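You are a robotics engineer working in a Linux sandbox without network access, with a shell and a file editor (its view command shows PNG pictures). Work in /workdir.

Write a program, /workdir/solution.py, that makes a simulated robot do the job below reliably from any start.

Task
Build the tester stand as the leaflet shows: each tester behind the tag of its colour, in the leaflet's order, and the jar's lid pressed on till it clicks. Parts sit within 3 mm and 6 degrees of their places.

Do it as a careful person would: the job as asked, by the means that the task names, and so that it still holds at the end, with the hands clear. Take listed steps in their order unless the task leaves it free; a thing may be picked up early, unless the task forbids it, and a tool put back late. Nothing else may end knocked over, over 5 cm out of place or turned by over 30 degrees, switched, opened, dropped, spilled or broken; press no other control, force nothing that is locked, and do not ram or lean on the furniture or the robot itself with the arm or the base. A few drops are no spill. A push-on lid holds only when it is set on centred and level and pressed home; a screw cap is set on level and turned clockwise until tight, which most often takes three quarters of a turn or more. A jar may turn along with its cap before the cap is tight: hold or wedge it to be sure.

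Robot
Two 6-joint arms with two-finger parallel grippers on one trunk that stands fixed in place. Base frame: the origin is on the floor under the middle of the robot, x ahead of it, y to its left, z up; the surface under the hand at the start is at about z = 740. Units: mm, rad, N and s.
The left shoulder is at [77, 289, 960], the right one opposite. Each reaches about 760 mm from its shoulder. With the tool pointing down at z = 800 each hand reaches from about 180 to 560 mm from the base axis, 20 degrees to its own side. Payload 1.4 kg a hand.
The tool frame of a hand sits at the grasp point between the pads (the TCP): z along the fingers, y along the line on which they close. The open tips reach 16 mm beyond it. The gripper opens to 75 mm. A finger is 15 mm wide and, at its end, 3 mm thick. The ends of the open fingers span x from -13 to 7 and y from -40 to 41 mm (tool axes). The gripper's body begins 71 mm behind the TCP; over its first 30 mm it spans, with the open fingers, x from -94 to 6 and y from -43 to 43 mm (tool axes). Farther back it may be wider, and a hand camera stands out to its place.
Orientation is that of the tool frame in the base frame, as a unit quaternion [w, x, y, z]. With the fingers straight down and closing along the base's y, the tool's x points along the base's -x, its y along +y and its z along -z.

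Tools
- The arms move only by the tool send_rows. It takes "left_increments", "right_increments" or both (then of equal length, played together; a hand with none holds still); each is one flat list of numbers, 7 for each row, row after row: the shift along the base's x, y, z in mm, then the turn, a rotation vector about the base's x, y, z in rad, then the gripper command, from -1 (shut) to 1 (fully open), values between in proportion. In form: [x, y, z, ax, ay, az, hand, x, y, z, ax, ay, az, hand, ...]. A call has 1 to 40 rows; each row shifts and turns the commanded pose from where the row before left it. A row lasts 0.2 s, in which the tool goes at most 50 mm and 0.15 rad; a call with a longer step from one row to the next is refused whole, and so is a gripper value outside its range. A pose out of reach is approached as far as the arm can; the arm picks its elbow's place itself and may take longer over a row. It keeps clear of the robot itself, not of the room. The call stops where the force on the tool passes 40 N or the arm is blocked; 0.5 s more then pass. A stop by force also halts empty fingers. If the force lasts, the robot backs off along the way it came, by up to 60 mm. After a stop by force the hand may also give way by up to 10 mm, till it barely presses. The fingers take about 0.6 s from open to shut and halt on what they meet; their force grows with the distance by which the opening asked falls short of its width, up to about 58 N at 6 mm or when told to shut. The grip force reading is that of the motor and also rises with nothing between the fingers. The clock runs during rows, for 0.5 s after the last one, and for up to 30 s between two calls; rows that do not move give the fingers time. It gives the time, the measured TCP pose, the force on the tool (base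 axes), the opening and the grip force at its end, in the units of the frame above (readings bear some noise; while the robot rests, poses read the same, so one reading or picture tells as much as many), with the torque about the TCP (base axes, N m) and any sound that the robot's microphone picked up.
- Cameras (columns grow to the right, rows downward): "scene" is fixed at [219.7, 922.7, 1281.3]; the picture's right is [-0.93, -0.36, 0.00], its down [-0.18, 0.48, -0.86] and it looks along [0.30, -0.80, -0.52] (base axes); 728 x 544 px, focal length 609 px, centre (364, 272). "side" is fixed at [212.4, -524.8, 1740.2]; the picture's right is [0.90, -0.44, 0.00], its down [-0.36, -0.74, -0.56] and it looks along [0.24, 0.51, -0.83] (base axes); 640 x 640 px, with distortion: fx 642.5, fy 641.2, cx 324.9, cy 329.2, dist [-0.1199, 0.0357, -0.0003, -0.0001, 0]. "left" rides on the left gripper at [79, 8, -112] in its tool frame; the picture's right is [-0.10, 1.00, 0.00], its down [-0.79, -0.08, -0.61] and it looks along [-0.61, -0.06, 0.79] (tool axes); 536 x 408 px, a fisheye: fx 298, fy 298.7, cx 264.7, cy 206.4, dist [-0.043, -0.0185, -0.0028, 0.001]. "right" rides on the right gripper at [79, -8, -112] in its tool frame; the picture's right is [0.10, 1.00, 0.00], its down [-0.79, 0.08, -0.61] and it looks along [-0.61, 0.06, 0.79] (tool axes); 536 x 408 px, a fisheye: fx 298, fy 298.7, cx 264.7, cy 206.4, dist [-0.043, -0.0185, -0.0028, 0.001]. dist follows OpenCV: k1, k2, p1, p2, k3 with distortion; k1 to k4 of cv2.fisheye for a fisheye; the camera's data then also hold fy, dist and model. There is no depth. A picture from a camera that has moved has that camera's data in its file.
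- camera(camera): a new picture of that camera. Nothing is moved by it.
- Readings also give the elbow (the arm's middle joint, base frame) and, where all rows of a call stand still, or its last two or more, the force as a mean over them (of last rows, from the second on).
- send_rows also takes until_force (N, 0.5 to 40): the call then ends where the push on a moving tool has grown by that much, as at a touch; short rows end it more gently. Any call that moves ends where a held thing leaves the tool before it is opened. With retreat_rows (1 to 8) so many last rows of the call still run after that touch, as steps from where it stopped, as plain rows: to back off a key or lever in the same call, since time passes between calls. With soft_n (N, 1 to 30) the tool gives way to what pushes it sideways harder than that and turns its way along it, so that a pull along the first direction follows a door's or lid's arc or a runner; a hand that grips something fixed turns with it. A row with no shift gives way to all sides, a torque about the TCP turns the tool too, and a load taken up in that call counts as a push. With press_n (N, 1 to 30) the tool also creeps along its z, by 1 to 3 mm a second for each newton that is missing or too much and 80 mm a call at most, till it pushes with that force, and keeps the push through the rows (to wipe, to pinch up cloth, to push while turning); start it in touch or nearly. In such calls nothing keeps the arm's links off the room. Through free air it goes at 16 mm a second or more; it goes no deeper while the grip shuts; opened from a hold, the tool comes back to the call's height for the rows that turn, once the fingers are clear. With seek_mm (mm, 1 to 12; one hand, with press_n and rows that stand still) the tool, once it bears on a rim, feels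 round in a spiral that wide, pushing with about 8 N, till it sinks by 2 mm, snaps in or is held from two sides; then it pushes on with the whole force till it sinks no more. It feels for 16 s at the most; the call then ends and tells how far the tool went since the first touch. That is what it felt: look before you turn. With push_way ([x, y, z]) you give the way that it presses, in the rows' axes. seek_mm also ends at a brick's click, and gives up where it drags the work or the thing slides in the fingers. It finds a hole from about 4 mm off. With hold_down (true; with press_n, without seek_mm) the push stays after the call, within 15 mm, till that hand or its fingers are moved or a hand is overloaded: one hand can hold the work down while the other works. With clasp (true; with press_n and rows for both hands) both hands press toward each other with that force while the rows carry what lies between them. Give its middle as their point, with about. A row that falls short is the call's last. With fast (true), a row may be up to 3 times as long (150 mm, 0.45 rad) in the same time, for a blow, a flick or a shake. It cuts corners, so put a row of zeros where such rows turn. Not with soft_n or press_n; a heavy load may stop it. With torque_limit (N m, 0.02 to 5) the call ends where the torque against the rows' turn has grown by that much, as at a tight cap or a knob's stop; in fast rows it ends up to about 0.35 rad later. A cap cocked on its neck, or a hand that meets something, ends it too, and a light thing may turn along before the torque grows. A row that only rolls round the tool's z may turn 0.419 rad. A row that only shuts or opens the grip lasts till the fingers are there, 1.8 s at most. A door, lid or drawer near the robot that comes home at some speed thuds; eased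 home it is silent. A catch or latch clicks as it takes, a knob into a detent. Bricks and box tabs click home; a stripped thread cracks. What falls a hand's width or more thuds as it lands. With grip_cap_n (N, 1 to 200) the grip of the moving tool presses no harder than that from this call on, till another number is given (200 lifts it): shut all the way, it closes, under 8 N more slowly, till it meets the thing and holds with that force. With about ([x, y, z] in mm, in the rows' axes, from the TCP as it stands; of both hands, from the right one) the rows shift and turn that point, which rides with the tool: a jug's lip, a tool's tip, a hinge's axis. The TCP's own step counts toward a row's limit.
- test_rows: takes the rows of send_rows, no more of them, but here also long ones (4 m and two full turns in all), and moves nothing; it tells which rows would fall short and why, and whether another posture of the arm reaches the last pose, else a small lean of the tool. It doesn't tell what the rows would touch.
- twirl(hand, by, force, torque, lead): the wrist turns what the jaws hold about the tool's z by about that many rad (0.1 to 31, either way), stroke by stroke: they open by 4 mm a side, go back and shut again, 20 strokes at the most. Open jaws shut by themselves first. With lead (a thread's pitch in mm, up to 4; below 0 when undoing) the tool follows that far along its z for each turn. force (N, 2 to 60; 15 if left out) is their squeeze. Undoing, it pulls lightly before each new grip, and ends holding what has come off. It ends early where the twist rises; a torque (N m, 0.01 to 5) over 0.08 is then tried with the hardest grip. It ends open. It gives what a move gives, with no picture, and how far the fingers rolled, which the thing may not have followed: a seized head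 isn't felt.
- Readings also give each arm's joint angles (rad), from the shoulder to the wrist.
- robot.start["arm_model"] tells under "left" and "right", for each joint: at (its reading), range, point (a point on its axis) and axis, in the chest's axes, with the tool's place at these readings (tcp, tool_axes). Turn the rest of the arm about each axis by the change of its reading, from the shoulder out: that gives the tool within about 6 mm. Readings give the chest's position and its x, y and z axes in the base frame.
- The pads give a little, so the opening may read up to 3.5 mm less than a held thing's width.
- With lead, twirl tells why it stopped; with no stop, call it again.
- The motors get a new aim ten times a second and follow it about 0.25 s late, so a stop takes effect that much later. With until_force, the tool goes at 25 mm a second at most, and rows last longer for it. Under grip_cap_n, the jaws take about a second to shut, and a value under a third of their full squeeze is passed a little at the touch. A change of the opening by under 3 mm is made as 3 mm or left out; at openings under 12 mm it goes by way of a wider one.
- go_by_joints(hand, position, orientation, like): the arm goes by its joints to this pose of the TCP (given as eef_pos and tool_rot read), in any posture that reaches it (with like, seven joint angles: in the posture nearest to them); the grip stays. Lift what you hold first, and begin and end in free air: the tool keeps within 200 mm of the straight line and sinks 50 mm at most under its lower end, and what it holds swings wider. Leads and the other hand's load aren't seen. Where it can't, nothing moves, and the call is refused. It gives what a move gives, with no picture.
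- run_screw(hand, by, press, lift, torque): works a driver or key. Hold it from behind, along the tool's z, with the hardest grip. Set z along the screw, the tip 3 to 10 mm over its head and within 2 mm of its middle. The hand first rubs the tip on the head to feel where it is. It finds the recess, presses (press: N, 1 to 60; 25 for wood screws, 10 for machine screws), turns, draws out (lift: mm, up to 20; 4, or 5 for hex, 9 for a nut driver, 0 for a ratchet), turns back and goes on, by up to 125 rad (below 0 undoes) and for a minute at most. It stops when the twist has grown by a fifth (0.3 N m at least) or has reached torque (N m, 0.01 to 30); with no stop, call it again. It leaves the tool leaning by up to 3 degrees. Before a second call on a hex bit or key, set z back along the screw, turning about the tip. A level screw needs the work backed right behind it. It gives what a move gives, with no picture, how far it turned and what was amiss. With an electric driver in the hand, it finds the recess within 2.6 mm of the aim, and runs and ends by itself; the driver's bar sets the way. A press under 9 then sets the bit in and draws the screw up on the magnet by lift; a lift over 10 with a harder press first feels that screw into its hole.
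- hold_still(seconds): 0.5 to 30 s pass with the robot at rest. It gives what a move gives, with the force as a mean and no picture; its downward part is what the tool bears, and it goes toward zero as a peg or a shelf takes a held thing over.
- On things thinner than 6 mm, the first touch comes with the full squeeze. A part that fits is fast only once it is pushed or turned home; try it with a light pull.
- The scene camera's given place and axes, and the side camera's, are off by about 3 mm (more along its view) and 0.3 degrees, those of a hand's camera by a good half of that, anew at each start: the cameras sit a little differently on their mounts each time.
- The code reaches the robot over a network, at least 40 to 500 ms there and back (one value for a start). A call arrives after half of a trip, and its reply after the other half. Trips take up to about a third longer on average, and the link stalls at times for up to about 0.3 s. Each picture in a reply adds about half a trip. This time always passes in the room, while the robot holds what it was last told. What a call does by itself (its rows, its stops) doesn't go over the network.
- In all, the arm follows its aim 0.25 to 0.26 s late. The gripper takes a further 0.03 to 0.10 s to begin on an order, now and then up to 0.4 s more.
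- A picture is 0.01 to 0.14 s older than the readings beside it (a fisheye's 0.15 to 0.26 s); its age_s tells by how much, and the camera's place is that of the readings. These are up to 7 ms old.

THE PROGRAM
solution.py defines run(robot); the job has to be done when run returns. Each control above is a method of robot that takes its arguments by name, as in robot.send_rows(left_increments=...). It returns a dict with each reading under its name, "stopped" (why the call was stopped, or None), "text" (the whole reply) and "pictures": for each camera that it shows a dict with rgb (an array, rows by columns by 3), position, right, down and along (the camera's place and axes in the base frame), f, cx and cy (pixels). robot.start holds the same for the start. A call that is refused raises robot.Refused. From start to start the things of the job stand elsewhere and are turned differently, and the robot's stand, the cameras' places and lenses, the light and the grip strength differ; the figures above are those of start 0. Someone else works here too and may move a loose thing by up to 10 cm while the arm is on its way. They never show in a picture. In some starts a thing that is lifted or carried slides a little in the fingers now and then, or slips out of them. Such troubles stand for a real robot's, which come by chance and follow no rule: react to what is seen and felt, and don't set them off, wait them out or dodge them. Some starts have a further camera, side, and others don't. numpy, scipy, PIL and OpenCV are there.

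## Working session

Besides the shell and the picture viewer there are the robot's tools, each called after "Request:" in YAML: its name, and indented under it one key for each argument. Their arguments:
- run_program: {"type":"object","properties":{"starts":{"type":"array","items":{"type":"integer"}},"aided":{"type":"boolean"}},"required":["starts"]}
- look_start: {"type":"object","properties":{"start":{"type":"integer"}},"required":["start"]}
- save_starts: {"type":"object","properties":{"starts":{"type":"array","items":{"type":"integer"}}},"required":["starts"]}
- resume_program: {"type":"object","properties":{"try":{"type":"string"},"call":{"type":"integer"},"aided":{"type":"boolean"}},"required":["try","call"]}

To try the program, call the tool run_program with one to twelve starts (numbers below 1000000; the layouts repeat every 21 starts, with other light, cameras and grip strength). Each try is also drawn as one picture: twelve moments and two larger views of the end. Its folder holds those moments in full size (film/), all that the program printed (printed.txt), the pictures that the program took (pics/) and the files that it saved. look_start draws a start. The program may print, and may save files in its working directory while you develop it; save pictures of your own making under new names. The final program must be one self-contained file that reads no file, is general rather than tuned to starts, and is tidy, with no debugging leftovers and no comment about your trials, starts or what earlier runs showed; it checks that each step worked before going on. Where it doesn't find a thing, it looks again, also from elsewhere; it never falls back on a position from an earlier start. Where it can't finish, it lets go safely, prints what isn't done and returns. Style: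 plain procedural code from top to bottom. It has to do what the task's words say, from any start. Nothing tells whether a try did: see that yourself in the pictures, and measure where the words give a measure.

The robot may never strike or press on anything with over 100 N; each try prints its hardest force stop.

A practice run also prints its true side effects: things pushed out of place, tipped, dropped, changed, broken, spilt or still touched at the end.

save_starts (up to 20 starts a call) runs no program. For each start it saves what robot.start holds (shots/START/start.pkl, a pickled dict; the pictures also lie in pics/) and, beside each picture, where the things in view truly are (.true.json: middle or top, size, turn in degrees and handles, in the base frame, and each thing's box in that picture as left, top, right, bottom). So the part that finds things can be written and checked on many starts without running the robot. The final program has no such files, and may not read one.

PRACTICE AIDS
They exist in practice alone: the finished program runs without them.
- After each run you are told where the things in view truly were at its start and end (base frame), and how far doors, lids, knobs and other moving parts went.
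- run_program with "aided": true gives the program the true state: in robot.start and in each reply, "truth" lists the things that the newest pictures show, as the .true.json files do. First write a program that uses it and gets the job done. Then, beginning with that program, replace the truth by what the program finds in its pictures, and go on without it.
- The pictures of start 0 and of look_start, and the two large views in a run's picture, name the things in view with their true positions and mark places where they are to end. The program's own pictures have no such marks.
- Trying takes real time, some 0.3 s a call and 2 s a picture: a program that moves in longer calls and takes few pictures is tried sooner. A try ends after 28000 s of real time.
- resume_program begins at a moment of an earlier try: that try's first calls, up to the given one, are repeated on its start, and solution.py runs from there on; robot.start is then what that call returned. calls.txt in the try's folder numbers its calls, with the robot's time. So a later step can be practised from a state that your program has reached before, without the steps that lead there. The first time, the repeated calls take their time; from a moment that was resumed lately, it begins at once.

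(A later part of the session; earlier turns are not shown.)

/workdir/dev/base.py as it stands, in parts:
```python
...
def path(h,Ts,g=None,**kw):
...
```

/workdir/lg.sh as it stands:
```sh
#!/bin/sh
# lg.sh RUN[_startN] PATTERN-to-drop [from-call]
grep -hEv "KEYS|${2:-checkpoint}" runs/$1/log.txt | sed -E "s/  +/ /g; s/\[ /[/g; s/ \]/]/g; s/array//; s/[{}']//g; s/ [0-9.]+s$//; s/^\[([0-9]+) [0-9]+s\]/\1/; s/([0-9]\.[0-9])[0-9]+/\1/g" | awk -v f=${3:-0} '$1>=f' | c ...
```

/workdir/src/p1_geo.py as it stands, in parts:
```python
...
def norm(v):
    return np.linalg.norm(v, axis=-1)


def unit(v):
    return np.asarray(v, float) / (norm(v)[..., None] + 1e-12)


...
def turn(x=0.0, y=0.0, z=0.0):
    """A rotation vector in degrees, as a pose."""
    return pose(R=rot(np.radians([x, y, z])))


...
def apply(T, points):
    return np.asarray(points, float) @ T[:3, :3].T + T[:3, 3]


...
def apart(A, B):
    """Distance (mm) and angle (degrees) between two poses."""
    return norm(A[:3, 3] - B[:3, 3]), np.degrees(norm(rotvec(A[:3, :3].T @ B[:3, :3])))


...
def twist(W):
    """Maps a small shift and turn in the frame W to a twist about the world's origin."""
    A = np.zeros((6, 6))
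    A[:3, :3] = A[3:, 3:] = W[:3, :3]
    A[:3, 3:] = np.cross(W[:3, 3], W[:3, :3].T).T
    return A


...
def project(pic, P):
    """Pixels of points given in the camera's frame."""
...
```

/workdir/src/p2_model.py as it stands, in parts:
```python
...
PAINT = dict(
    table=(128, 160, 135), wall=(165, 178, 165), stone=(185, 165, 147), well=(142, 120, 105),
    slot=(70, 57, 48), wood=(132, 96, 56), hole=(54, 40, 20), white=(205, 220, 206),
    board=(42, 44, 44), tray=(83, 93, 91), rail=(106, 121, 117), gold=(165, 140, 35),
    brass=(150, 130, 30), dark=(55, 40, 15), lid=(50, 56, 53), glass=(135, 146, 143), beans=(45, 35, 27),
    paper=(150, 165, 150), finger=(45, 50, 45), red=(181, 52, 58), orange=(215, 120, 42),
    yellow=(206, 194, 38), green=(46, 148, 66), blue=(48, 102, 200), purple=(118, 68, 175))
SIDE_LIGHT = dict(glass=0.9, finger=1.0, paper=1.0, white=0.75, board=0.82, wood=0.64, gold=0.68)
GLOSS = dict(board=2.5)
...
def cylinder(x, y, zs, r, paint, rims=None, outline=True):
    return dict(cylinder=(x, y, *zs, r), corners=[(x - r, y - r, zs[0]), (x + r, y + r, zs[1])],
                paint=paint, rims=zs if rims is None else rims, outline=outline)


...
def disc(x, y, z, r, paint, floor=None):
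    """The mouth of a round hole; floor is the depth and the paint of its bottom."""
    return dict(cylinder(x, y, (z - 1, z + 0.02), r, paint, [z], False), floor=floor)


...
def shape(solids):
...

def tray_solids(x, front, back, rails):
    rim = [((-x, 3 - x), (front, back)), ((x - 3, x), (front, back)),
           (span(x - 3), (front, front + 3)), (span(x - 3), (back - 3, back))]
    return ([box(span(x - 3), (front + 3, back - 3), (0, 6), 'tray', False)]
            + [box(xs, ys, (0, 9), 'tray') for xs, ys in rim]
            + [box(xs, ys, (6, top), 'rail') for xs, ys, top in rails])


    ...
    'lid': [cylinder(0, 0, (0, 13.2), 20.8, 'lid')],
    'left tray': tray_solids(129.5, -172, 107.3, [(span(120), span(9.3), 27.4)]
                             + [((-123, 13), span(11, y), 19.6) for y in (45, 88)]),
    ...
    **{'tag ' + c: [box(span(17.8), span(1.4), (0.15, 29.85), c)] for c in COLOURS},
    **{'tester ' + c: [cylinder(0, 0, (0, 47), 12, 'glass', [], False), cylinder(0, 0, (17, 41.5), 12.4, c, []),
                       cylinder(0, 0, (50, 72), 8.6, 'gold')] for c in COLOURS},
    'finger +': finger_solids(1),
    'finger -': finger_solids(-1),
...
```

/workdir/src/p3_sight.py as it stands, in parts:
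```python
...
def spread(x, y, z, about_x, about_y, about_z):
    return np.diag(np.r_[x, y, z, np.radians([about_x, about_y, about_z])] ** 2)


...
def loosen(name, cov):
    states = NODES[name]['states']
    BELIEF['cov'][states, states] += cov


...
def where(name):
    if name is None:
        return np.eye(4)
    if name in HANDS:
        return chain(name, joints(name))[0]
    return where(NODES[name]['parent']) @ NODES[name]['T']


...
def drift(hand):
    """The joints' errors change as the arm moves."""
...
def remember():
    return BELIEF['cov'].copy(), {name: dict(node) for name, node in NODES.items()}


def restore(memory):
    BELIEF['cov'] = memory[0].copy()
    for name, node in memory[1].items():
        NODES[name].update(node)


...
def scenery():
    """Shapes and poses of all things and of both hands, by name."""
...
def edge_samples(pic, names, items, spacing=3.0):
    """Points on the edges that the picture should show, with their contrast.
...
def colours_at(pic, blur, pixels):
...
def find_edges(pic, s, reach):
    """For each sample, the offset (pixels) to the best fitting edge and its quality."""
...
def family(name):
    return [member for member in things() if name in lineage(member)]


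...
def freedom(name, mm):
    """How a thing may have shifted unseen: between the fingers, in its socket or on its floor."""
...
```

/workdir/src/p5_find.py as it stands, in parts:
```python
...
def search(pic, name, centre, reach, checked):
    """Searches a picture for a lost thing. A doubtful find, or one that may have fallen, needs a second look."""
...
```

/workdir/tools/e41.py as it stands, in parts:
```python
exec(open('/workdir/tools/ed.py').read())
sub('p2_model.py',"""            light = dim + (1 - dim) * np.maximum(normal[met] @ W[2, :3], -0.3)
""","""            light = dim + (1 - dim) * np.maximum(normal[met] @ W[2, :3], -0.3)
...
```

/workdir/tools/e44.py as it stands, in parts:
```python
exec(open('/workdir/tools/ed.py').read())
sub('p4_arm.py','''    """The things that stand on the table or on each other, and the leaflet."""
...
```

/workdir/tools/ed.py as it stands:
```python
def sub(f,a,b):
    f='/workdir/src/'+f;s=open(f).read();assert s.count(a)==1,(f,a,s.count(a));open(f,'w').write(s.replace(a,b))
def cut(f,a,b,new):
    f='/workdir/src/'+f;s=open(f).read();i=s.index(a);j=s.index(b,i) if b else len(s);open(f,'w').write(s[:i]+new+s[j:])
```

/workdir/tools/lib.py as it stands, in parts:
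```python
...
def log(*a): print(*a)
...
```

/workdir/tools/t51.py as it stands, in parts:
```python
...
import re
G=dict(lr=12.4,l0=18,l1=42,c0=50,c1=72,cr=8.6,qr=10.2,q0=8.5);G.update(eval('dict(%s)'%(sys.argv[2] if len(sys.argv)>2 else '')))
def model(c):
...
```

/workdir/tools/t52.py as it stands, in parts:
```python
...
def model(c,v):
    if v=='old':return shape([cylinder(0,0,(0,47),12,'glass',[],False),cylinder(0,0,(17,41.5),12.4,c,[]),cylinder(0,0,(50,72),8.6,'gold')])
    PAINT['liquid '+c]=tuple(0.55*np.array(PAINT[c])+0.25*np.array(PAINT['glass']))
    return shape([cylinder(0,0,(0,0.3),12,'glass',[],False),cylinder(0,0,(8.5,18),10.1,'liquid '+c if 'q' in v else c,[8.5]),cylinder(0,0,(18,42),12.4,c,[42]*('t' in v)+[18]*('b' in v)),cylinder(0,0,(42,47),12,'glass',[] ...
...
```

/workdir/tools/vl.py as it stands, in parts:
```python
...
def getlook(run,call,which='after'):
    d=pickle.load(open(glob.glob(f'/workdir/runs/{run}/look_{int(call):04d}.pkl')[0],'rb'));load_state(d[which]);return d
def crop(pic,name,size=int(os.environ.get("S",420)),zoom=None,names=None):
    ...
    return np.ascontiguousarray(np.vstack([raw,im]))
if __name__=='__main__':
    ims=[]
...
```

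```bash
cd /workdir && cat > tools/t54.py <<'E'
exec(open('/workdir/tools/t52.py').read().split("cases=[]")[0])
import copy
cases=[];K=os.environ.get('K','tester')
for run in sorted(glob.glob('/workdir/runs/036_*')):
    L=[]
    for l in open(run+'/log.txt'):
        if 'shut' in l:L=[]
        m=re.match(r"\[(\d+).*look (\w+).*'(%s ?\w*)'"%K,l)
        if m:L.append(m.groups())
        if 'aimed' in l and len(L)==3:cases.append((os.path.basename(run),L));L=[0]*9
cases=cases[::int(os.environ.get('N',2))];print(len(cases))
def snap(camera):
    ARM.update(copy.deepcopy(CUR['after']['arm']))
    for h in HANDS:ARM[h]['looked']=CUR['before']['arm'][h]['looked'];drift(h)
    return dict(CUR['pic'])
for v in sys.argv[1:]:
    v,mm=v.split(':');mm=float(mm)
    for c in COLOURS:SHAPES['tester '+c]=model(c,v)
    out={}
    for run,L in cases:
        for sw in (0,6,-6):
            CUR=getlook(run,L[0][0],'before');name=L[0][2];T0=NODES[name]['T'];NODES[name]['T']=turn(y=sw)@T0
            for k,(call,cam,_) in enumerate(L):
                CUR=pickle.load(open(f'/workdir/runs/{run}/look_{int(call):04d}.pkl','rb'))
                if k==2 and mm:A=twist(inv(NODES[name]['T']));loosen(name,A@spread(.3,.1,.3,.2,mm,.2)@A.T)
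                sh=_look(cam,name,SHIFTS if mm or k<2 else (0,))['share'][name]
            E=NODES[name]['T']@inv(T0);foot=inv(T0)[:3,:3]@(NODES[name]['T'][:3,3]-T0[:3,3])
            out.setdefault(sw,[]).append((sh,six(E)[4],norm(foot[:2])))
    for sw,o in out.items():o=np.array(o);print(v,mm,sw,'share',np.percentile(o[:,0],[5,25,50]),'tilt',np.percentile(o[:,1],[5,25,50,75,95]),'foot',np.percentile(o[:,2],[50,75,90,100]))
E
export OMP_NUM_THREADS=1 OPENBLAS_NUM_THREADS=1; python tools/t54.py old:0 x:3 > /tmp/a.txt & python tools/t54.py qb:3  >/tmp/b.txt; wait; cat /tmp/a.txt /tmp/b.txt
```

```text
36
old 0.0 0 share [0.41 0.78 0.9 ] tilt [-1.31  0.07  0.54  0.89  3.08] foot [0.72 1.69 3.11 7.92]
old 0.0 6 share [-0.15  0.46  0.8 ] tilt [-1.46  2.14  4.38  5.87  6.1 ] foot [4.52 6.91 7.55 7.76]
old 0.0 -6 share [-0.05  0.76  0.86] tilt [-3.32 -1.   -0.03  1.04  2.43] foot [1.23 2.08 3.6  8.02]
x 3.0 0 share [0.74 0.82 0.87] tilt [-3.11 -0.83 -0.05  0.42  2.33] foot [0.76 1.28 2.55 9.03]
x 3.0 6 share [0.71 0.81 0.86] tilt [-0.91 -0.07  0.45  1.2   1.71] foot [0.92 1.54 2.34 3.07]
x 3.0 -6 share [0.73 0.81 0.85] tilt [-3.22 -1.2  -0.53  0.3   2.01] foot [0.87 1.76 2.74 5.43]
36
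qb 3.0 0 share [0.69 0.79 0.86] tilt [-2.26 -0.84 -0.01  0.48  1.44] foot [0.78 1.19 1.65 3.83]
qb 3.0 6 share [0.67 0.82 0.84] tilt [-1.22 -0.17  0.52  1.6   2.74] foot [0.98 1.69 2.3  4.12]
qb 3.0 -6 share [0.72 0.77 0.84] tilt [-2.48 -1.08 -0.4   0.36  1.58] foot [0.82 1.19 1.6  3.14]
```

```bash
cd /workdir && cat > tools/t55.py <<'E'
exec(open('/workdir/tools/t52.py').read().split("cases=[]")[0])
cases=[]
for run in sorted(glob.glob('/workdir/runs/036_*')):
    for l in open(run+'/log.txt'):
        m=re.match(r"\[(\d+).*look (\w+).*'(tester \w+)'",l)
        if m:cases.append((os.path.basename(run),*m.groups()))
cases=cases[::3]
for v in sys.argv[1:]:
    for c in COLOURS:SHAPES['tester '+c]=model(c,v)
    out={}
    for run,call,cam,name in cases:
        d=getlook(run,call);loosen(name,freedom(name,.5));out.setdefault((cam,NODES[name]['parent'][:5]),[]).append(fit(dict(d['pic']),[name]))
    print(v,' | '.join('%s %s'%('/'.join(k),np.percentile(o,[5,25,50])) for k,o in sorted(out.items())))
E
export OMP_NUM_THREADS=1 OPENBLAS_NUM_THREADS=1; (python tools/t55.py old x q qb; python tools/t54.py q:3) > /tmp/a.txt & (for k in tag cup jar lid; do echo $k; N=$([ $k = tag ] && echo 3 || echo 1) K=$k python tools/t54.py qb:0 qb:3; done)  >/tmp/b.txt; wait; cat /tmp/a.txt /tmp/b.txt
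```

```text
Still running in the background as job /tmp/bash_jobs.1000/3d1a4fad2e96 (pid 12196).
```

```bash
cat /tmp/a.txt /tmp/b.txt | sed -E 's/ +/ /g'
```

```text
old left/right [0.71 0.88 0.92] | left/step [0.56 0.7 0.76] | right/right [0.8 0.87 0.93] | right/step [0.72 0.81 0.84]
x left/right [0.73 0.78 0.82] | left/step [0.53 0.72 0.74] | right/right [0.78 0.86 0.91] | right/step [0.73 0.83 0.84]
q left/right [0.68 0.75 0.81] | left/step [0.53 0.72 0.74] | right/right [0.78 0.85 0.9 ] | right/step [0.74 0.83 0.84]
qb left/right [0.62 0.75 0.77] | left/step [0.57 0.71 0.78] | right/right [0.73 0.81 0.86] | right/step [0.73 0.8 0.83]
36
q 3.0 0 share [0.67 0.79 0.85] tilt [-2.11 -0.76 -0.1 0.51 2.01] foot [0.73 1.27 3.12 7.94]
q 3.0 6 share [0.69 0.81 0.85] tilt [-1.59 -0.29 0.34 1.03 1.95] foot [0.91 1.55 2.54 5.78]
q 3.0 -6 share [0.69 0.77 0.83] tilt [-3.93 -1.22 -0.43 0.21 2.26] foot [0.93 1.3 2.5 8.12]
tag
24
qb 0.0 0 share [0.35 0.65 0.76] tilt [-2.57 -0.36 -0.12 0.05 0.44] foot [0.45 0.56 1.47 2.05]
qb 0.0 6 share [0.17 0.61 0.73] tilt [-0.88 3.28 5.05 5.19 5.53] foot [1.47 2.11 2.33 3.2 ]
qb 0.0 -6 share [0.36 0.61 0.72] tilt [-5.56 -5.25 -5.02 -3.88 -0.34] foot [1.04 1.63 2.07 3.3 ]
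qb 3.0 0 share [0.67 0.73 0.8 ] tilt [-8.73 -2.26 -1.34 -0.25 3.38] foot [0.86 1.42 2.38 4.38]
qb 3.0 6 share [0.46 0.73 0.81] tilt [-7.78 -0.23 1.27 2.41 6.11] foot [0.61 1.5 1.77 2.38]
qb 3.0 -6 share [0.62 0.76 0.81] tilt [-6.19 -4.23 -3.4 -1.81 5.28] foot [0.76 1.37 1.63 4.09]
cup
13
qb 0.0 0 share [0.52 0.56 0.63] tilt [-3.25 -1.27 -0.65 -0.15 0.05] foot [1.11 1.91 3.4 8.31]
qb 0.0 6 share [-0.11 0.54 0.61] tilt [-2.9 -1.8 -1. 0.96 4.61] foot [ 2.07 3.87 7.71 73.89]
qb 0.0 -6 share [0.25 0.5 0.58] tilt [-5.74 -2.51 -1.63 -0.99 -0.33] foot [ 1.52 3.3 11.22 80.98]
qb 3.0 0 share [0.61 0.69 0.78] tilt [-12.06 -5.52 -0.01 1.77 8.75] foot [ 2.47 4.76 10.6 13.12]
qb 3.0 6 share [-0.08 0.66 0.73] tilt [-10.78 -3.58 -0.79 1.6 8.83] foot [ 4.7 5.78 13. 73.89]
qb 3.0 -6 share [0.54 0.65 0.77] tilt [-7.2 -1.99 -0.53 0.01 4.13] foot [ 2.46 3.42 4.88 13.65]
jar
12
qb 0.0 0 share [0.37 0.71 0.94] tilt [-0.95 -0.19 0.08 0.27 0.62] foot [1.09 2.73 2.89 2.97]
qb 0.0 6 share [0.87 0.95 0.99] tilt [-0.24 0.43 0.83 1.58 3.67] foot [3.11 4.18 5.13 5.91]
qb 0.0 -6 share [0.55 0.73 0.96] tilt [-4.04 -1.26 -0.58 -0.28 0.3 ] foot [2.07 3.07 3.77 3.89]
qb 3.0 0 share [0.88 0.95 0.97] tilt [-1.1 0.33 1.02 2. 2.88] foot [2.8 3.5 3.95 5.27]
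qb 3.0 6 share [0.9 0.96 0.99] tilt [-0.68 -0.01 0.75 1.07 2.23] foot [3.23 4.1 5.15 5.65]
qb 3.0 -6 share [0.92 0.95 0.99] tilt [-2.15 -0.67 0.3 1.53 2.28] foot [2.75 3.63 4.75 5.79]
lid
12
qb 0.0 0 share [0.87 0.91 0.96] tilt [-1.98 -0.7 -0.53 -0.32 -0.12] foot [0.6 0.72 0.75 1.15]
qb 0.0 6 share [0.84 0.91 0.93] tilt [-2.23 -1.06 -0.81 -0.43 0.48] foot [0.68 0.75 0.96 1.2 ]
qb 0.0 -6 share [0.75 0.89 0.95] tilt [-5.84 -4.8 -1.61 -1.4 -1.26] foot [0.75 1.11 1.74 2.09]
qb 3.0 0 share [0.9 0.94 0.97] tilt [-2.26 -1.17 -0.32 0.12 2.03] foot [0.66 0.84 1.22 1.38]
qb 3.0 6 share [0.87 0.94 0.95] tilt [-1.99 -1.31 -0.29 0.26 1.1 ] foot [0.6 0.8 1.22 1.3 ]
qb 3.0 -6 share [0.82 0.93 0.97] tilt [-5.26 -3.09 -1.51 -0.29 1.39] foot [0.69 1.16 1.6 1.89]
```

```bash
cd /workdir && grep -H "look.*'cup'" runs/036_start2[789]/log.txt runs/036_start30/log.txt | sed -E "s/runs.036_//; s/.log.txt:\[([0-9]+) [0-9]+s\] look (.)[a-z]+ .*'cup': ([-0-9.]+).*/ \1\2 \3/" | awk '{printf "%s%s:%s ", ($1!=p?"\n"$1" ":""), $2,$3; p=$1}'
```

```text
start27 610l:0.85 613l:0.89 618l:0.93 628l:0.83 630l:0.88 631r:0.66 639r:0.96 640l:0.99 
start28 666l:0.92 669l:0.83 674l:0.87 682l:0.72 684l:0.81 685r:0.64 694r:0.96 695l:0.83 
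start29 670l:0.73 673l:0.74 677l:0.58 684l:0.82 686l:0.68 687r:0.66 695r:0.89 696l:0.9 
start30 534l:0.98 537l:0.89 542l:0.93 552l:0.9 554l:0.88 555r:0.66 564r:0.98 565l:0.88 
```

```bash
cd /workdir && S=300 python tools/vl.py 036_start29 674 677 684 686 687; cp viz/v.png viz/a.png;  S=300 python tools/vl.py 036_start28 674 682 684 685 694; python -c "
import cv2,numpy as np
cv2.imwrite('viz/v.png',np.vstack([cv2.imread('viz/a.png'),cv2.imread('viz/v.png')[300:]]))"
```

```text
Traceback (most recent call last):
  File "/workdir/tools/vl.py", line 17, in <module>
    a=a.split(':');d=getlook(sys.argv[1],a[0]);name=(a[1] if len(a)>1 and a[1] else d['wanted'][0]).replace('_',' ')
                     ~~~~~~~^^^^^^^^^^^^^^^^^^
  File "/workdir/tools/vl.py", line 4, in getlook
    d=pickle.load(open(glob.glob(f'/workdir/runs/{run}/look_{int(call):04d}.pkl')[0],'rb'));load_state(d[which]);return d
                       ~~~~~~~~~~~~~~~~~~~~~~~~~~~~~~~~~~~~~~~~~~~~~~~~~~~~~~~~~~^^^
IndexError: list index out of range
Traceback (most recent call last):
  File "<string>", line 3, in <module>
    cv2.imwrite('viz/v.png',np.vstack([cv2.imread('viz/a.png'),cv2.imread('viz/v.png')[300:]]))
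                            ~~~~~~~~~^^^^^^^^^^^^^^^^^^^^^^^^^^^^^^^^^^^^^^^^^^^^^^^^^^^^^^^^^
ValueError: all the input array dimensions except for the concatenation axis must match exactly, but along dimension 1, the array at index 0 has size 1666 and the array at index 1 has size 1500
```

View /workdir/viz/v.png

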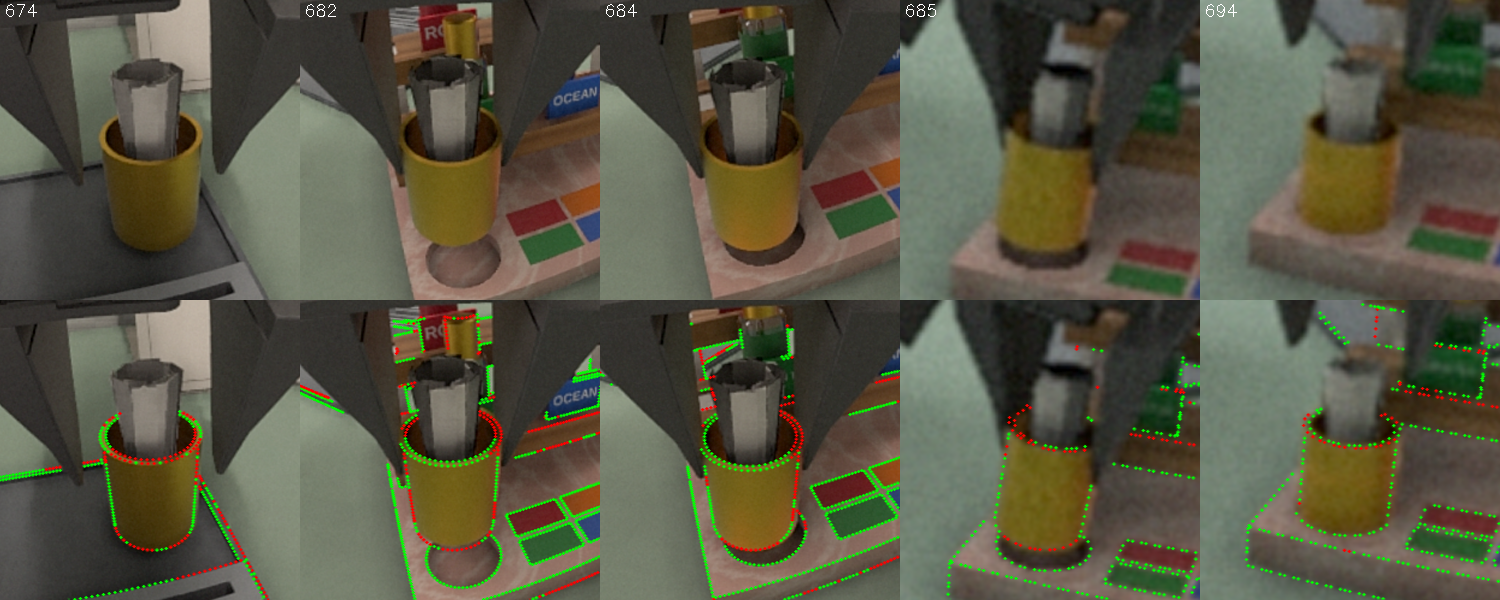

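```bash
cd /workdir && cat > tools/t56.py <<'E'
exec(open('/workdir/tools/vl.py').read().split("if __name__")[0])
import re
G=dict(fz=0,ar=18.7,m=25,br=18.7,tz=50,rr=19.6,mr=17.4);G.update(eval('dict(%s)'%(sys.argv[1] if len(sys.argv)>1 else '')))
def model():
    return shape([cylinder(0,0,(G['fz'],G['m']),G['ar'],'brass',[G['fz']]),cylinder(0,0,(G['m'],G['tz']-1),G['br'],'brass',[]),cylinder(0,0,(G['tz']-1,G['tz']),G['rr'],'brass',[G['tz']],False),disc(0,0,G['tz'],G['mr'],'dark'),cylinder(0,0,(G['tz'],80),11,'paper',[],False)])
N=['fz','ar','ar','br','br','rr','mr'];cases=[]
for run in sorted(glob.glob('/workdir/runs/03[68]_*')):
    for l in open(run+'/log.txt'):
        m=re.match(r"\[(\d+).*look left.*'cup': 0\.[5-9]",l)
        if m:cases.append((os.path.basename(run),m[1]))
SHAPES['cup']=model();res={};sh={}
for run,call in cases:
    d=getlook(run,call);name='cup';pic=dict(d['pic']);par=NODES[name]['parent'];loosen(name,freedom(name,1))
    sh.setdefault(str(par),[]).append(fit(pic,[name]));s=edge_samples(pic,[name],scenery(),1.5);o,q=find_edges(pic,s,4)
    W=where(name);C=where(pic['node']);loc=apply(inv(W),s['point']);far=(loc*apply(inv(W),C[:3,3])*[1,1,0]).sum(1)<0
    for e in np.unique(s['edge']):
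      for f in ((0,1) if e%1000>4 else (None,)):
        k=(s['edge']==e)&(True if f is None else far==f);n=N[e%1000];way=unit(loc[k]*[1,1,0]) if n[1]=='r' else np.tile(UP,(k.sum(),1))
        if k.sum()<3:continue
        g=((project(pic,apply(inv(C)@W,loc[k]+way))-s['pixel'][k])*s['normal'][k]).sum(1);ok=(q[k]>0)&(abs(g)>.6)
        res.setdefault((par=='left tray',n,f),[]).append((np.median((o[k]/g)[ok]) if ok.sum()>2 else np.nan,(q[k]>0).mean(),k.sum()))
print({k:np.percentile(v,[5,25,50]) for k,v in sh.items()})
for n,v in sorted(res.items(),key=str):v=np.array(v);print(*n,G[n[1]],np.nanpercentile(v[:,0],[25,50,75]),'found',v[:,1].mean().round(2))
E
export OMP_NUM_THREADS=1; python tools/t56.py 2>/dev/null | sed -E 's/ +/ /g'; python - <<'E'
exec(open('/workdir/tools/vl.py').read().split("if __name__")[0])
import re
ims=[]
for run in ('036_start27','036_start28','036_start30','036_start31'):
  L=[int(re.match(r'\[(\d+)',l)[1]) for l in open(f'/workdir/runs/{run}/log.txt') if re.search("look right.*'cup'",l)]
  d=getlook(run,L[-2]);pic=dict(d['pic']);name='cup';W=where(name);C=where(pic['node'])
  e=apply(inv(W),C[:3,3]);t=unit(e*[1,1,0]);n=np.cross(UP,t);k=7
  u,z=np.meshgrid(np.arange(-26,26,1/k),np.arange(62,-16,-1/k));P=apply(inv(C)@W,u[...,None]*n+z[...,None]*UP)
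  o=colours_at(pic,0.3,project(pic,P))[...,::-1];o=(255*(o/255)**.75).astype(np.uint8).copy()
  for x in (-20,-18,18,20):o[::6,int((x+26)*k)]=(255,255,0)
  ims.append(o)
cv2.imwrite('/workdir/viz/v.png',np.hstack(ims))
E
```

```text
{'left tray': array([0.65, 0.78, 0.83]), 'left': array([0.71, 0.78, 0.81]), 'plinth': array([0.79, 0.89, 0.92]), 'None': array([0.81, 0.91, 0.95])}
False ar None 18.7 [-0.06 0.1 0.3 ] found 1.0
False br None 18.7 [0.03 0.17 0.48] found 0.98
False fz None 0 [0.01 0.33 0.71] found 0.98
False mr 0 17.4 [-0.12 0.02 0.06] found 0.86
False mr 1 17.4 [0.13 0.53 0.75] found 0.98
False rr 0 19.6 [0.02 0.14 0.38] found 0.72
False rr 1 19.6 [-1.25 -0.46 0.15] found 0.93
True ar None 18.7 [-0.13 0.01 0.16] found 1.0
True br None 18.7 [0.15 0.36 0.67] found 0.97
True fz None 0 [-2.56 -0.83 -0.14] found 0.96
True mr 0 17.4 [-0.4 -0.08 0.11] found 0.99
True mr 1 17.4 [0.69 1.12 1.78] found 0.96
True rr 0 19.6 [-0.1 0.07 0.2 ] found 0.95
True rr 1 19.6 [-1.16 -0.4 0.22] found 0.97
```

View /workdir/viz/v.png

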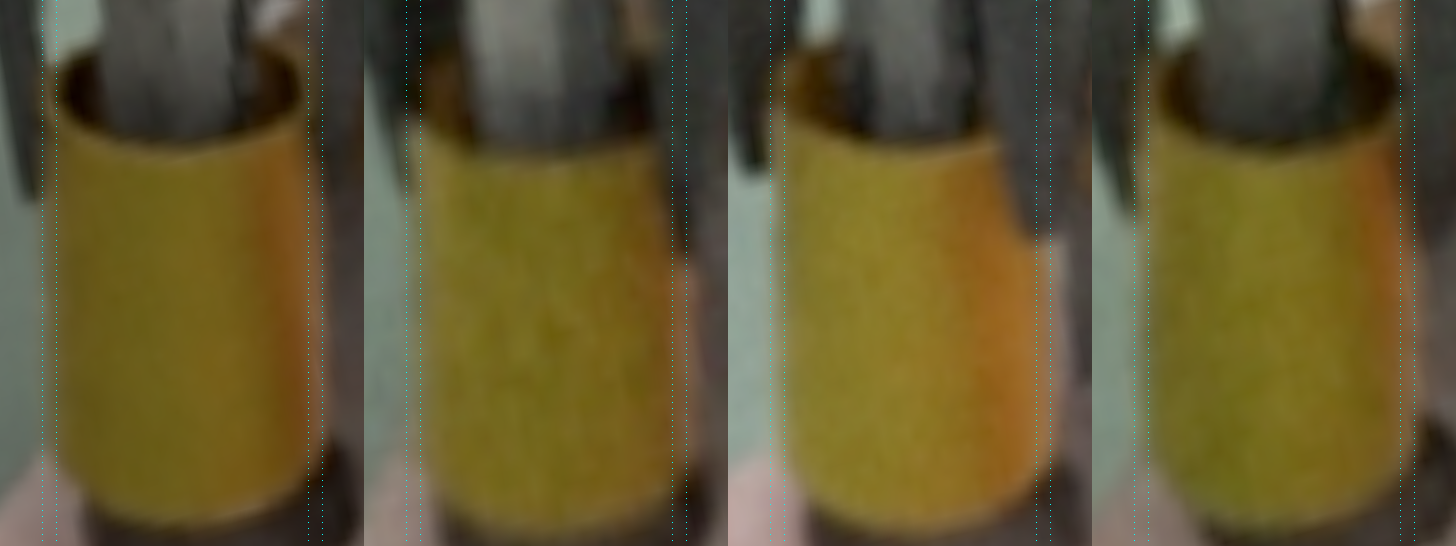

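```bash
cd /workdir && cat > tools/t57.py <<'E'
exec(open('/workdir/tools/t54.py').read().split("for v in sys.argv")[0])
for run,L in cases:
    for sw in (0,6,-6):
        CUR=getlook(run,L[0][0],'before');name=L[0][2];T0=NODES[name]['T'];NODES[name]['T']=turn(y=sw)@T0;o=[]
        for k,(call,cam,_) in enumerate(L):
            CUR=pickle.load(open(f'/workdir/runs/{run}/look_{int(call):04d}.pkl','rb'))
            sh=_look(cam,name,SHIFTS if k<2 else (0,))['share'][name];o+=[sh,six(NODES[name]['T']@inv(T0))[4]]
        if max(abs(np.array(o[1::2])))>7:print(run,L[0][0],sw,np.array(o))
E
K=cup N=1 python tools/t57.py
```

```text
13
036_start21 614 0 [ 0.76 -0.22  0.73  9.74  0.51 11.41]
```

```bash
cd /workdir && python - <<'E'
import glob,re,numpy as np
for f in sorted(glob.glob('runs/02[5-9]_*/log.txt')+glob.glob('runs/03[68]_*/log.txt')):
    name=None
    for l in open(f):
        m=re.search(r'PICK (\w+) ([a-z]+ ?\w*)',l)
        if m:name=m[2]
        m=re.search(r'look (\w+).*: ([-\d.]+)\}',l)
        if m:cam,sh=m[1],m[2]
        if 'inhand' in l:
            v=np.array(l.split('inhand')[1].strip(' []\n').split(),float)
            if np.linalg.norm(v[:3])>4 or np.linalg.norm(v[3:])>4:print(f[5:-8],l.split()[0],name,cam,sh,*v.round().astype(int))
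E
```

```text
029_start17 [420 tester orange right 0.98 2 -6 1 -3 -1 0
029_start18 [470 tester yellow right 0.95 0 -5 0 -3 1 0
029_start18 [542 tester blue right 0.95 0 -3 3 -3 0 0
029_start19 [247 board  left 1.0 1 -4 -1 -4 0 0
029_start20 [463 tester yellow right 0.95 0 -6 1 -3 0 0
029_start20 [582 cup  left 0.87 0 1 4 1 2 0
029_start22 [123 side 1 left 0.96 14 0 1 0 -8 0
029_start22 [235 board  left 1.0 0 -4 -1 -4 0 0
029_start22 [559 tester yellow right 0.95 0 -6 2 -2 2 0
029_start22 [678 cup  left 0.87 4 -1 4 -2 0 0
029_start24 [458 tester yellow right 0.78 1 -6 1 -4 0 0
029_start25 [460 tester orange right 0.92 2 -5 1 -3 -1 0
029_start25 [487 tester yellow right 0.92 1 -6 2 -3 -1 0
029_start26 [454 tester orange right 0.96 2 -7 0 -3 -1 0
036_start21 [127 side 2 left 0.94 8 1 -9 0 -4 1
036_start21 [221 board  right 0.93 4 0 0 0 -5 0
036_start21 [467 tester orange right 0.88 2 -5 -4 -3 -1 0
036_start27 [234 board  right 0.88 4 0 0 0 -5 0
036_start27 [438 tester red right 0.91 1 -6 0 -4 -1 0
036_start27 [441 tester red right 0.91 0 4 1 2 0 0
036_start27 [495 tester yellow right 0.89 1 -6 1 -4 0 0
036_start28 [503 tester red right 0.89 1 -8 -1 -5 -1 0
036_start28 [562 tester yellow right 0.83 0 -7 0 -4 0 0
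036_start29 [542 tester orange right 0.92 2 -5 2 -2 -1 0
036_start29 [655 tester purple right 0.88 2 -5 -4 -2 -1 0
036_start30 [374 tester red right 0.92 0 -4 0 -3 0 0
036_start30 [403 tester orange right 0.95 2 -7 1 -3 -1 0
036_start30 [489 tester blue right 0.99 0 -3 3 -2 0 0
036_start31 [199 board  right 0.98 10 0 0 0 -12 1
036_start31 [514 tester yellow right 0.83 2 -7 1 -5 -1 0
036_start31 [543 tester green right 0.92 -1 6 0 4 1 0
036_start32 [398 tester red right 0.88 0 0 1 4 1 0
036_start32 [580 cup  left 0.8 -3 1 5 1 -2 0
036_start33 [396 tester red right 0.88 2 -7 0 -4 -1 0
036_start34 [292 board  right 0.9 9 1 0 1 -13 0
036_start34 [333 board  right 0.85 5 0 1 0 -1 0
036_start34 [510 tag purple right 0.8 0 -2 1 -7 0 0
036_start34 [537 tester red right 0.9 1 -7 1 -4 -1 0
036_start34 [592 tester yellow right 0.79 0 -8 1 -5 0 0
036_start34 [653 tester blue right 1.0 0 -4 3 -3 0 0
036_start34 [713 cup  left 0.85 -12 2 6 1 4 0
036_start35 [268 side 2 left 0.8 0 2 -5 1 -1 0
036_start35 [616 tester red right 0.96 2 -8 2 -4 -1 0
036_start36 [176 board  right 0.99 8 1 1 1 -11 0
036_start36 [382 tag purple right 0.78 0 -2 1 -6 0 -1
036_start36 [497 tester green right 0.86 -3 11 -2 7 2 0
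036_start6 [225 board  right 0.92 4 0 0 0 -6 1
036_start6 [431 tester red right 0.93 1 -6 0 -4 -1 0
036_start6 [458 tester orange right 0.9 2 -7 0 -4 -2 0
036_start6 [485 tester yellow right 0.92 1 -8 0 -5 -1 0
036_start6 [513 tester green right 0.95 1 -3 2 -5 -1 0
036_start6 [515 tester green right 0.93 -1 12 -2 7 1 0
036_start6 [517 tester green right 0.96 1 -12 2 -8 -1 0
038_start44 [127 side 1 left 0.91 1 0 -4 0 -1 0
038_start50 [533 tester red right 0.92 2 -7 0 -4 -1 0
038_start50 [618 tester green right 0.99 -2 7 -3 1 1 0
038_start50 [709 cup  left 0.79 -5 0 4 0 -1 0
038_start51 [401 tester red right 0.97 1 -5 0 -2 -1 0
038_start51 [520 tester blue right 0.98 -1 -2 -4 -1 1 0
```

```bash
cd /workdir && python - <<'E'
exec(open('/workdir/tools/ed.py').read())
sub('p2_model',"""    **{'tester ' + c: [cylinder(0, 0, (0, 47), 12, 'glass', [], False), cylinder(0, 0, (17, 41.5), 12.4, c, []),
                       cylinder(0, 0, (50, 72), 8.6, 'gold')] for c in COLOURS},
""","""    **{'tester ' + c: tester_solids(c) for c in COLOURS},
""")
sub('p2_model',"""def tray_solids(""","""def tester_solids(colour):
    glass = [cylinder(0, 0, zs, 12, 'glass', [], False) for zs in ((0, 0.3), (42, 47))]
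    return glass + [cylinder(0, 0, (8.5, 18), 10.1, colour + ' scent', [8.5]),
                    cylinder(0, 0, (18, 42), 12.4, colour, [18]), cylinder(0, 0, (50, 72), 8.6, 'gold')]


def tray_solids(""")
sub('p2_model',"""SIDE_LIGHT =""","""PAINT.update({c + ' scent': np.dot((0.55, 0.25), (PAINT[c], PAINT['glass'])) for c in COLOURS})
SIDE_LIGHT =""")
E
cat > tools/t58.py <<'E'
exec(open('/workdir/tools/vl.py').read().split("if __name__")[0])
import re,copy
def snap(camera):
    ARM.update(copy.deepcopy(CUR['after']['arm']))
    for h in HANDS:ARM[h]['looked']=CUR['before']['arm'][h]['looked'];drift(h)
    return dict(CUR['pic'])
def fit_shifted(pic,name,shifts):
    mem=remember();T0=NODES[name]['T'];o=[]
    for mm in (0,2,6):
        restore(mem);loosen(name,freedom(name,mm));sh=fit(pic,family(name),0);o.append('%.2f %d/%d'%(sh,*apart(T0,NODES[name]['T'])))
    print(' | '.join(o));return 1
for a in sys.argv[1:]:
    run,call=a.split(':');run=run.replace('_','_start');CUR=getlook(run,call,'before');print(a,CUR['wanted'][0],end=': ');_look(CUR['pic']['node'][7:],CUR['wanted'][0])
E
python tools/t58.py 029_22:123 036_21:127 036_35:268 036_21:221 036_31:199 036_34:292 036_36:176 029_19:247 029_20:582 029_22:678 036_32:580 036_34:713 038_50:709 036_21:614 036_34:510 036_36:382 036_28:503 036_36:497 036_6:515 036_35:616 036_34:592 038_50:618
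```

```text
029_22:123 side 1: 0.61 0/0 | 0.96 14/7 | 0.95 14/7
036_21:127 side 2: 0.68 1/0 | 0.94 11/3 | 0.95 12/3
036_35:268 side 2: 0.86 5/1 | 0.91 6/1 | 0.91 6/1
036_21:221 board: 0.93 4/4 | 0.96 4/5 | 0.96 4/5
036_31:199 board: 0.98 10/11 | 0.98 10/11 | 0.98 10/11
036_34:292 board: 0.90 8/13 | 0.93 9/13 | 0.95 9/12
036_36:176 board: 0.12 0/0 | 0.99 8/10 | 0.98 9/10
029_19:247 board: 0.93 0/0 | 0.79 0/0 | 0.91 0/0
029_20:582 cup: 0.73 1/0 | 0.77 3/1 | 0.88 4/1
029_22:678 cup: 0.71 0/0 | 0.81 2/1 | 0.92 4/1
036_32:580 cup: 0.66 1/1 | 0.76 2/1 | 0.81 5/2
036_34:713 cup: 0.49 1/0 | 0.51 3/2 | 0.81 10/3
038_50:709 cup: 0.61 1/0 | 0.62 1/0 | 0.79 5/1
036_21:614 cup: 0.76 0/0 | 0.83 1/1 | 0.85 2/2
036_34:510 tag purple: 0.59 0/0 | 0.64 1/1 | 0.62 1/2
036_36:382 tag purple: 0.56 0/0 | 0.58 0/0 | 0.62 0/0
036_28:503 tester red: 0.70 0/1 | 0.87 7/4 | 0.96 10/7
036_36:497 tester green: 0.70 0/0 | 0.79 1/0 | 0.84 11/7
036_6:515 tester green: 0.77 0/0 | 0.82 6/4 | 0.93 12/7
036_35:616 tester red: 0.74 1/1 | 0.96 8/4 | 0.94 11/5
036_34:592 tester yellow: 0.54 0/0 | 0.81 7/4 | 0.80 9/4
038_50:618 tester green: 0.78 0/0 | 0.73 1/0 | 0.99 8/1Traceback (most recent call last):
  File "<stdin>", line 2, in <module>
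  File "<string>", line 2, in sub
FileNotFoundError: [Errno 2] No such file or directory: '/workdir/src/p2_model'
```

```bash
cd /workdir && python - <<'E'
exec(open('/workdir/tools/ed.py').read())
sub('p2_model.py',"""    **{'tester ' + c: [cylinder(0, 0, (0, 47), 12, 'glass', [], False), cylinder(0, 0, (17, 41.5), 12.4, c, []),
                       cylinder(0, 0, (50, 72), 8.6, 'gold')] for c in COLOURS},
""","""    **{'tester ' + c: tester_solids(c) for c in COLOURS},
""")
sub('p2_model.py',"""def tray_solids(""","""def tester_solids(colour):
    glass = [cylinder(0, 0, zs, 12, 'glass', [], False) for zs in ((0, 0.3), (42, 47))]
    return glass + [cylinder(0, 0, (8.5, 18), 10.1, colour + ' scent', [8.5]),
                    cylinder(0, 0, (18, 42), 12.4, colour, [18]), cylinder(0, 0, (50, 72), 8.6, 'gold')]


def tray_solids(""")
sub('p2_model.py',"""SIDE_LIGHT =""","""PAINT.update({c + ' scent': np.dot((0.55, 0.25), (PAINT[c], PAINT['glass'])) for c in COLOURS})
SIDE_LIGHT =""")
E
python tools/t58.py  036_28:503 036_36:497 036_6:515 036_35:616 036_34:592 038_50:618 036_6:485 036_6:458 036_6:431 036_30:403; S=300 python tools/vl.py 036_start6 424 431 458 485 515
```

```text
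036_28:503 tester red: 0.81 1/0 | 0.83 3/2 | 0.76 6/1
036_36:497 tester green: 0.73 0/0 | 0.72 0/0 | 0.81 0/1
036_6:515 tester green: 0.83 0/0 | 0.80 0/0 | 0.85 1/1
036_35:616 tester red: 0.80 1/0 | 0.87 4/1 | 0.87 5/0
036_34:592 tester yellow: 0.78 1/1 | 0.77 6/4 | 0.78 6/4
038_50:618 tester green: 0.80 0/0 | 0.76 2/1 | 0.93 1/3
036_6:485 tester yellow: 0.84 2/0 | 0.81 5/3 | 0.80 5/2
036_6:458 tester orange: 0.63 1/0 | 0.84 7/4 | 0.84 8/4
036_6:431 tester red: 0.67 0/0 | 0.79 5/3 | 0.70 9/5
036_30:403 tester orange: 0.82 1/0 | 0.88 5/2 | 0.86 5/0Traceback (most recent call last):
  File "/workdir/tools/vl.py", line 17, in <module>
    a=a.split(':');d=getlook(sys.argv[1],a[0]);name=(a[1] if len(a)>1 and a[1] else d['wanted'][0]).replace('_',' ')
                     ~~~~~~~^^^^^^^^^^^^^^^^^^
  File "/workdir/tools/vl.py", line 4, in getlook
    d=pickle.load(open(glob.glob(f'/workdir/runs/{run}/look_{int(call):04d}.pkl')[0],'rb'));load_state(d[which]);return d
                       ~~~~~~~~~~~~~~~~~~~~~~~~~~~~~~~~~~~~~~~~~~~~~~~~~~~~~~~~~~^^^
IndexError: list index out of range
```

```bash
cd /workdir && cat > tools/t59.py <<'E'
exec(open('/workdir/tools/vl.py').read().split("if __name__")[0])
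ims=[]
for a in sys.argv[1:]:
    run,call=a.split(':');run=run.replace('_','_start');d=getlook(run,call);name=d['wanted'][0]
    if NODES[name]['parent'] in HANDS:
        L=sorted(int(f[-8:-4]) for f in glob.glob(f'/workdir/runs/{run}/look_*'));first=None
        for c in [c for c in L if c<=int(call)][::-1]:
            n=pickle.load(open(f'/workdir/runs/{run}/look_{c:04d}.pkl','rb'))['before']['nodes'][name]
            if n['parent'] not in HANDS:break
            first=n['T']
        NODES[name]['T']=first
    ims.append(crop(dict(d['pic']),name,size=380,names=[name])[380:,60:-60])
cv2.imwrite('/workdir/viz/v.png',np.hstack(ims))
E
./lg.sh 036_start6 "checkpoint|watch" 440 | head -16; python tools/t59.py 036_6:452 036_6:458 036_6:460 036_6:461 036_6:431  036_6:485
```

```text
440 relaxed [-1.6 -1.1 0.7 0.1 -0.1 0.1]
443 look left plinth: 0.8, right tray: 0.9, left tray: 0.9, tester red: 0.8
444 look right plinth: 0.8, left tray: 0.8, tester red: 0.8
444 DONE tester red [-0.1 0.0 0.0 -0.5 -0.5 0.1] lean 0.3 (([-0.9, -0.5, 0. , 0.]), 0)
444 ease 10.0
444 PICK right tester orange [0.6 -2.9 67.6] 50.0 18 0.0
446 look right right tray: 0.8, tester orange: 0.9
449 look right right tray: 0.8, tester orange: 0.8
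452 look right right tray: 0.8, tester orange: 0.9
452 relook [-0.6 0.3 -0.8] [-1.4 0.6 -1.0]
453 shut [-3.8 1.0 -2.3 -0.2 -0.2 -0.1] 16.9
458 look right plinth: 0.9, left tray: 0.9, tester orange: 0.9
458 inhand [2.2 -7.3 -0.1 -4.4 -1.5 0.1]
460 look right plinth: 0.9, left tray: 0.9, tester orange: 0.7
460 inhand [0.6 -1.5 0.8 -0.8 -0.5 0.0]
461 look left plinth: 0.8, right tray: 0.9, left tray: 0.9, tester orange: 0.8
```

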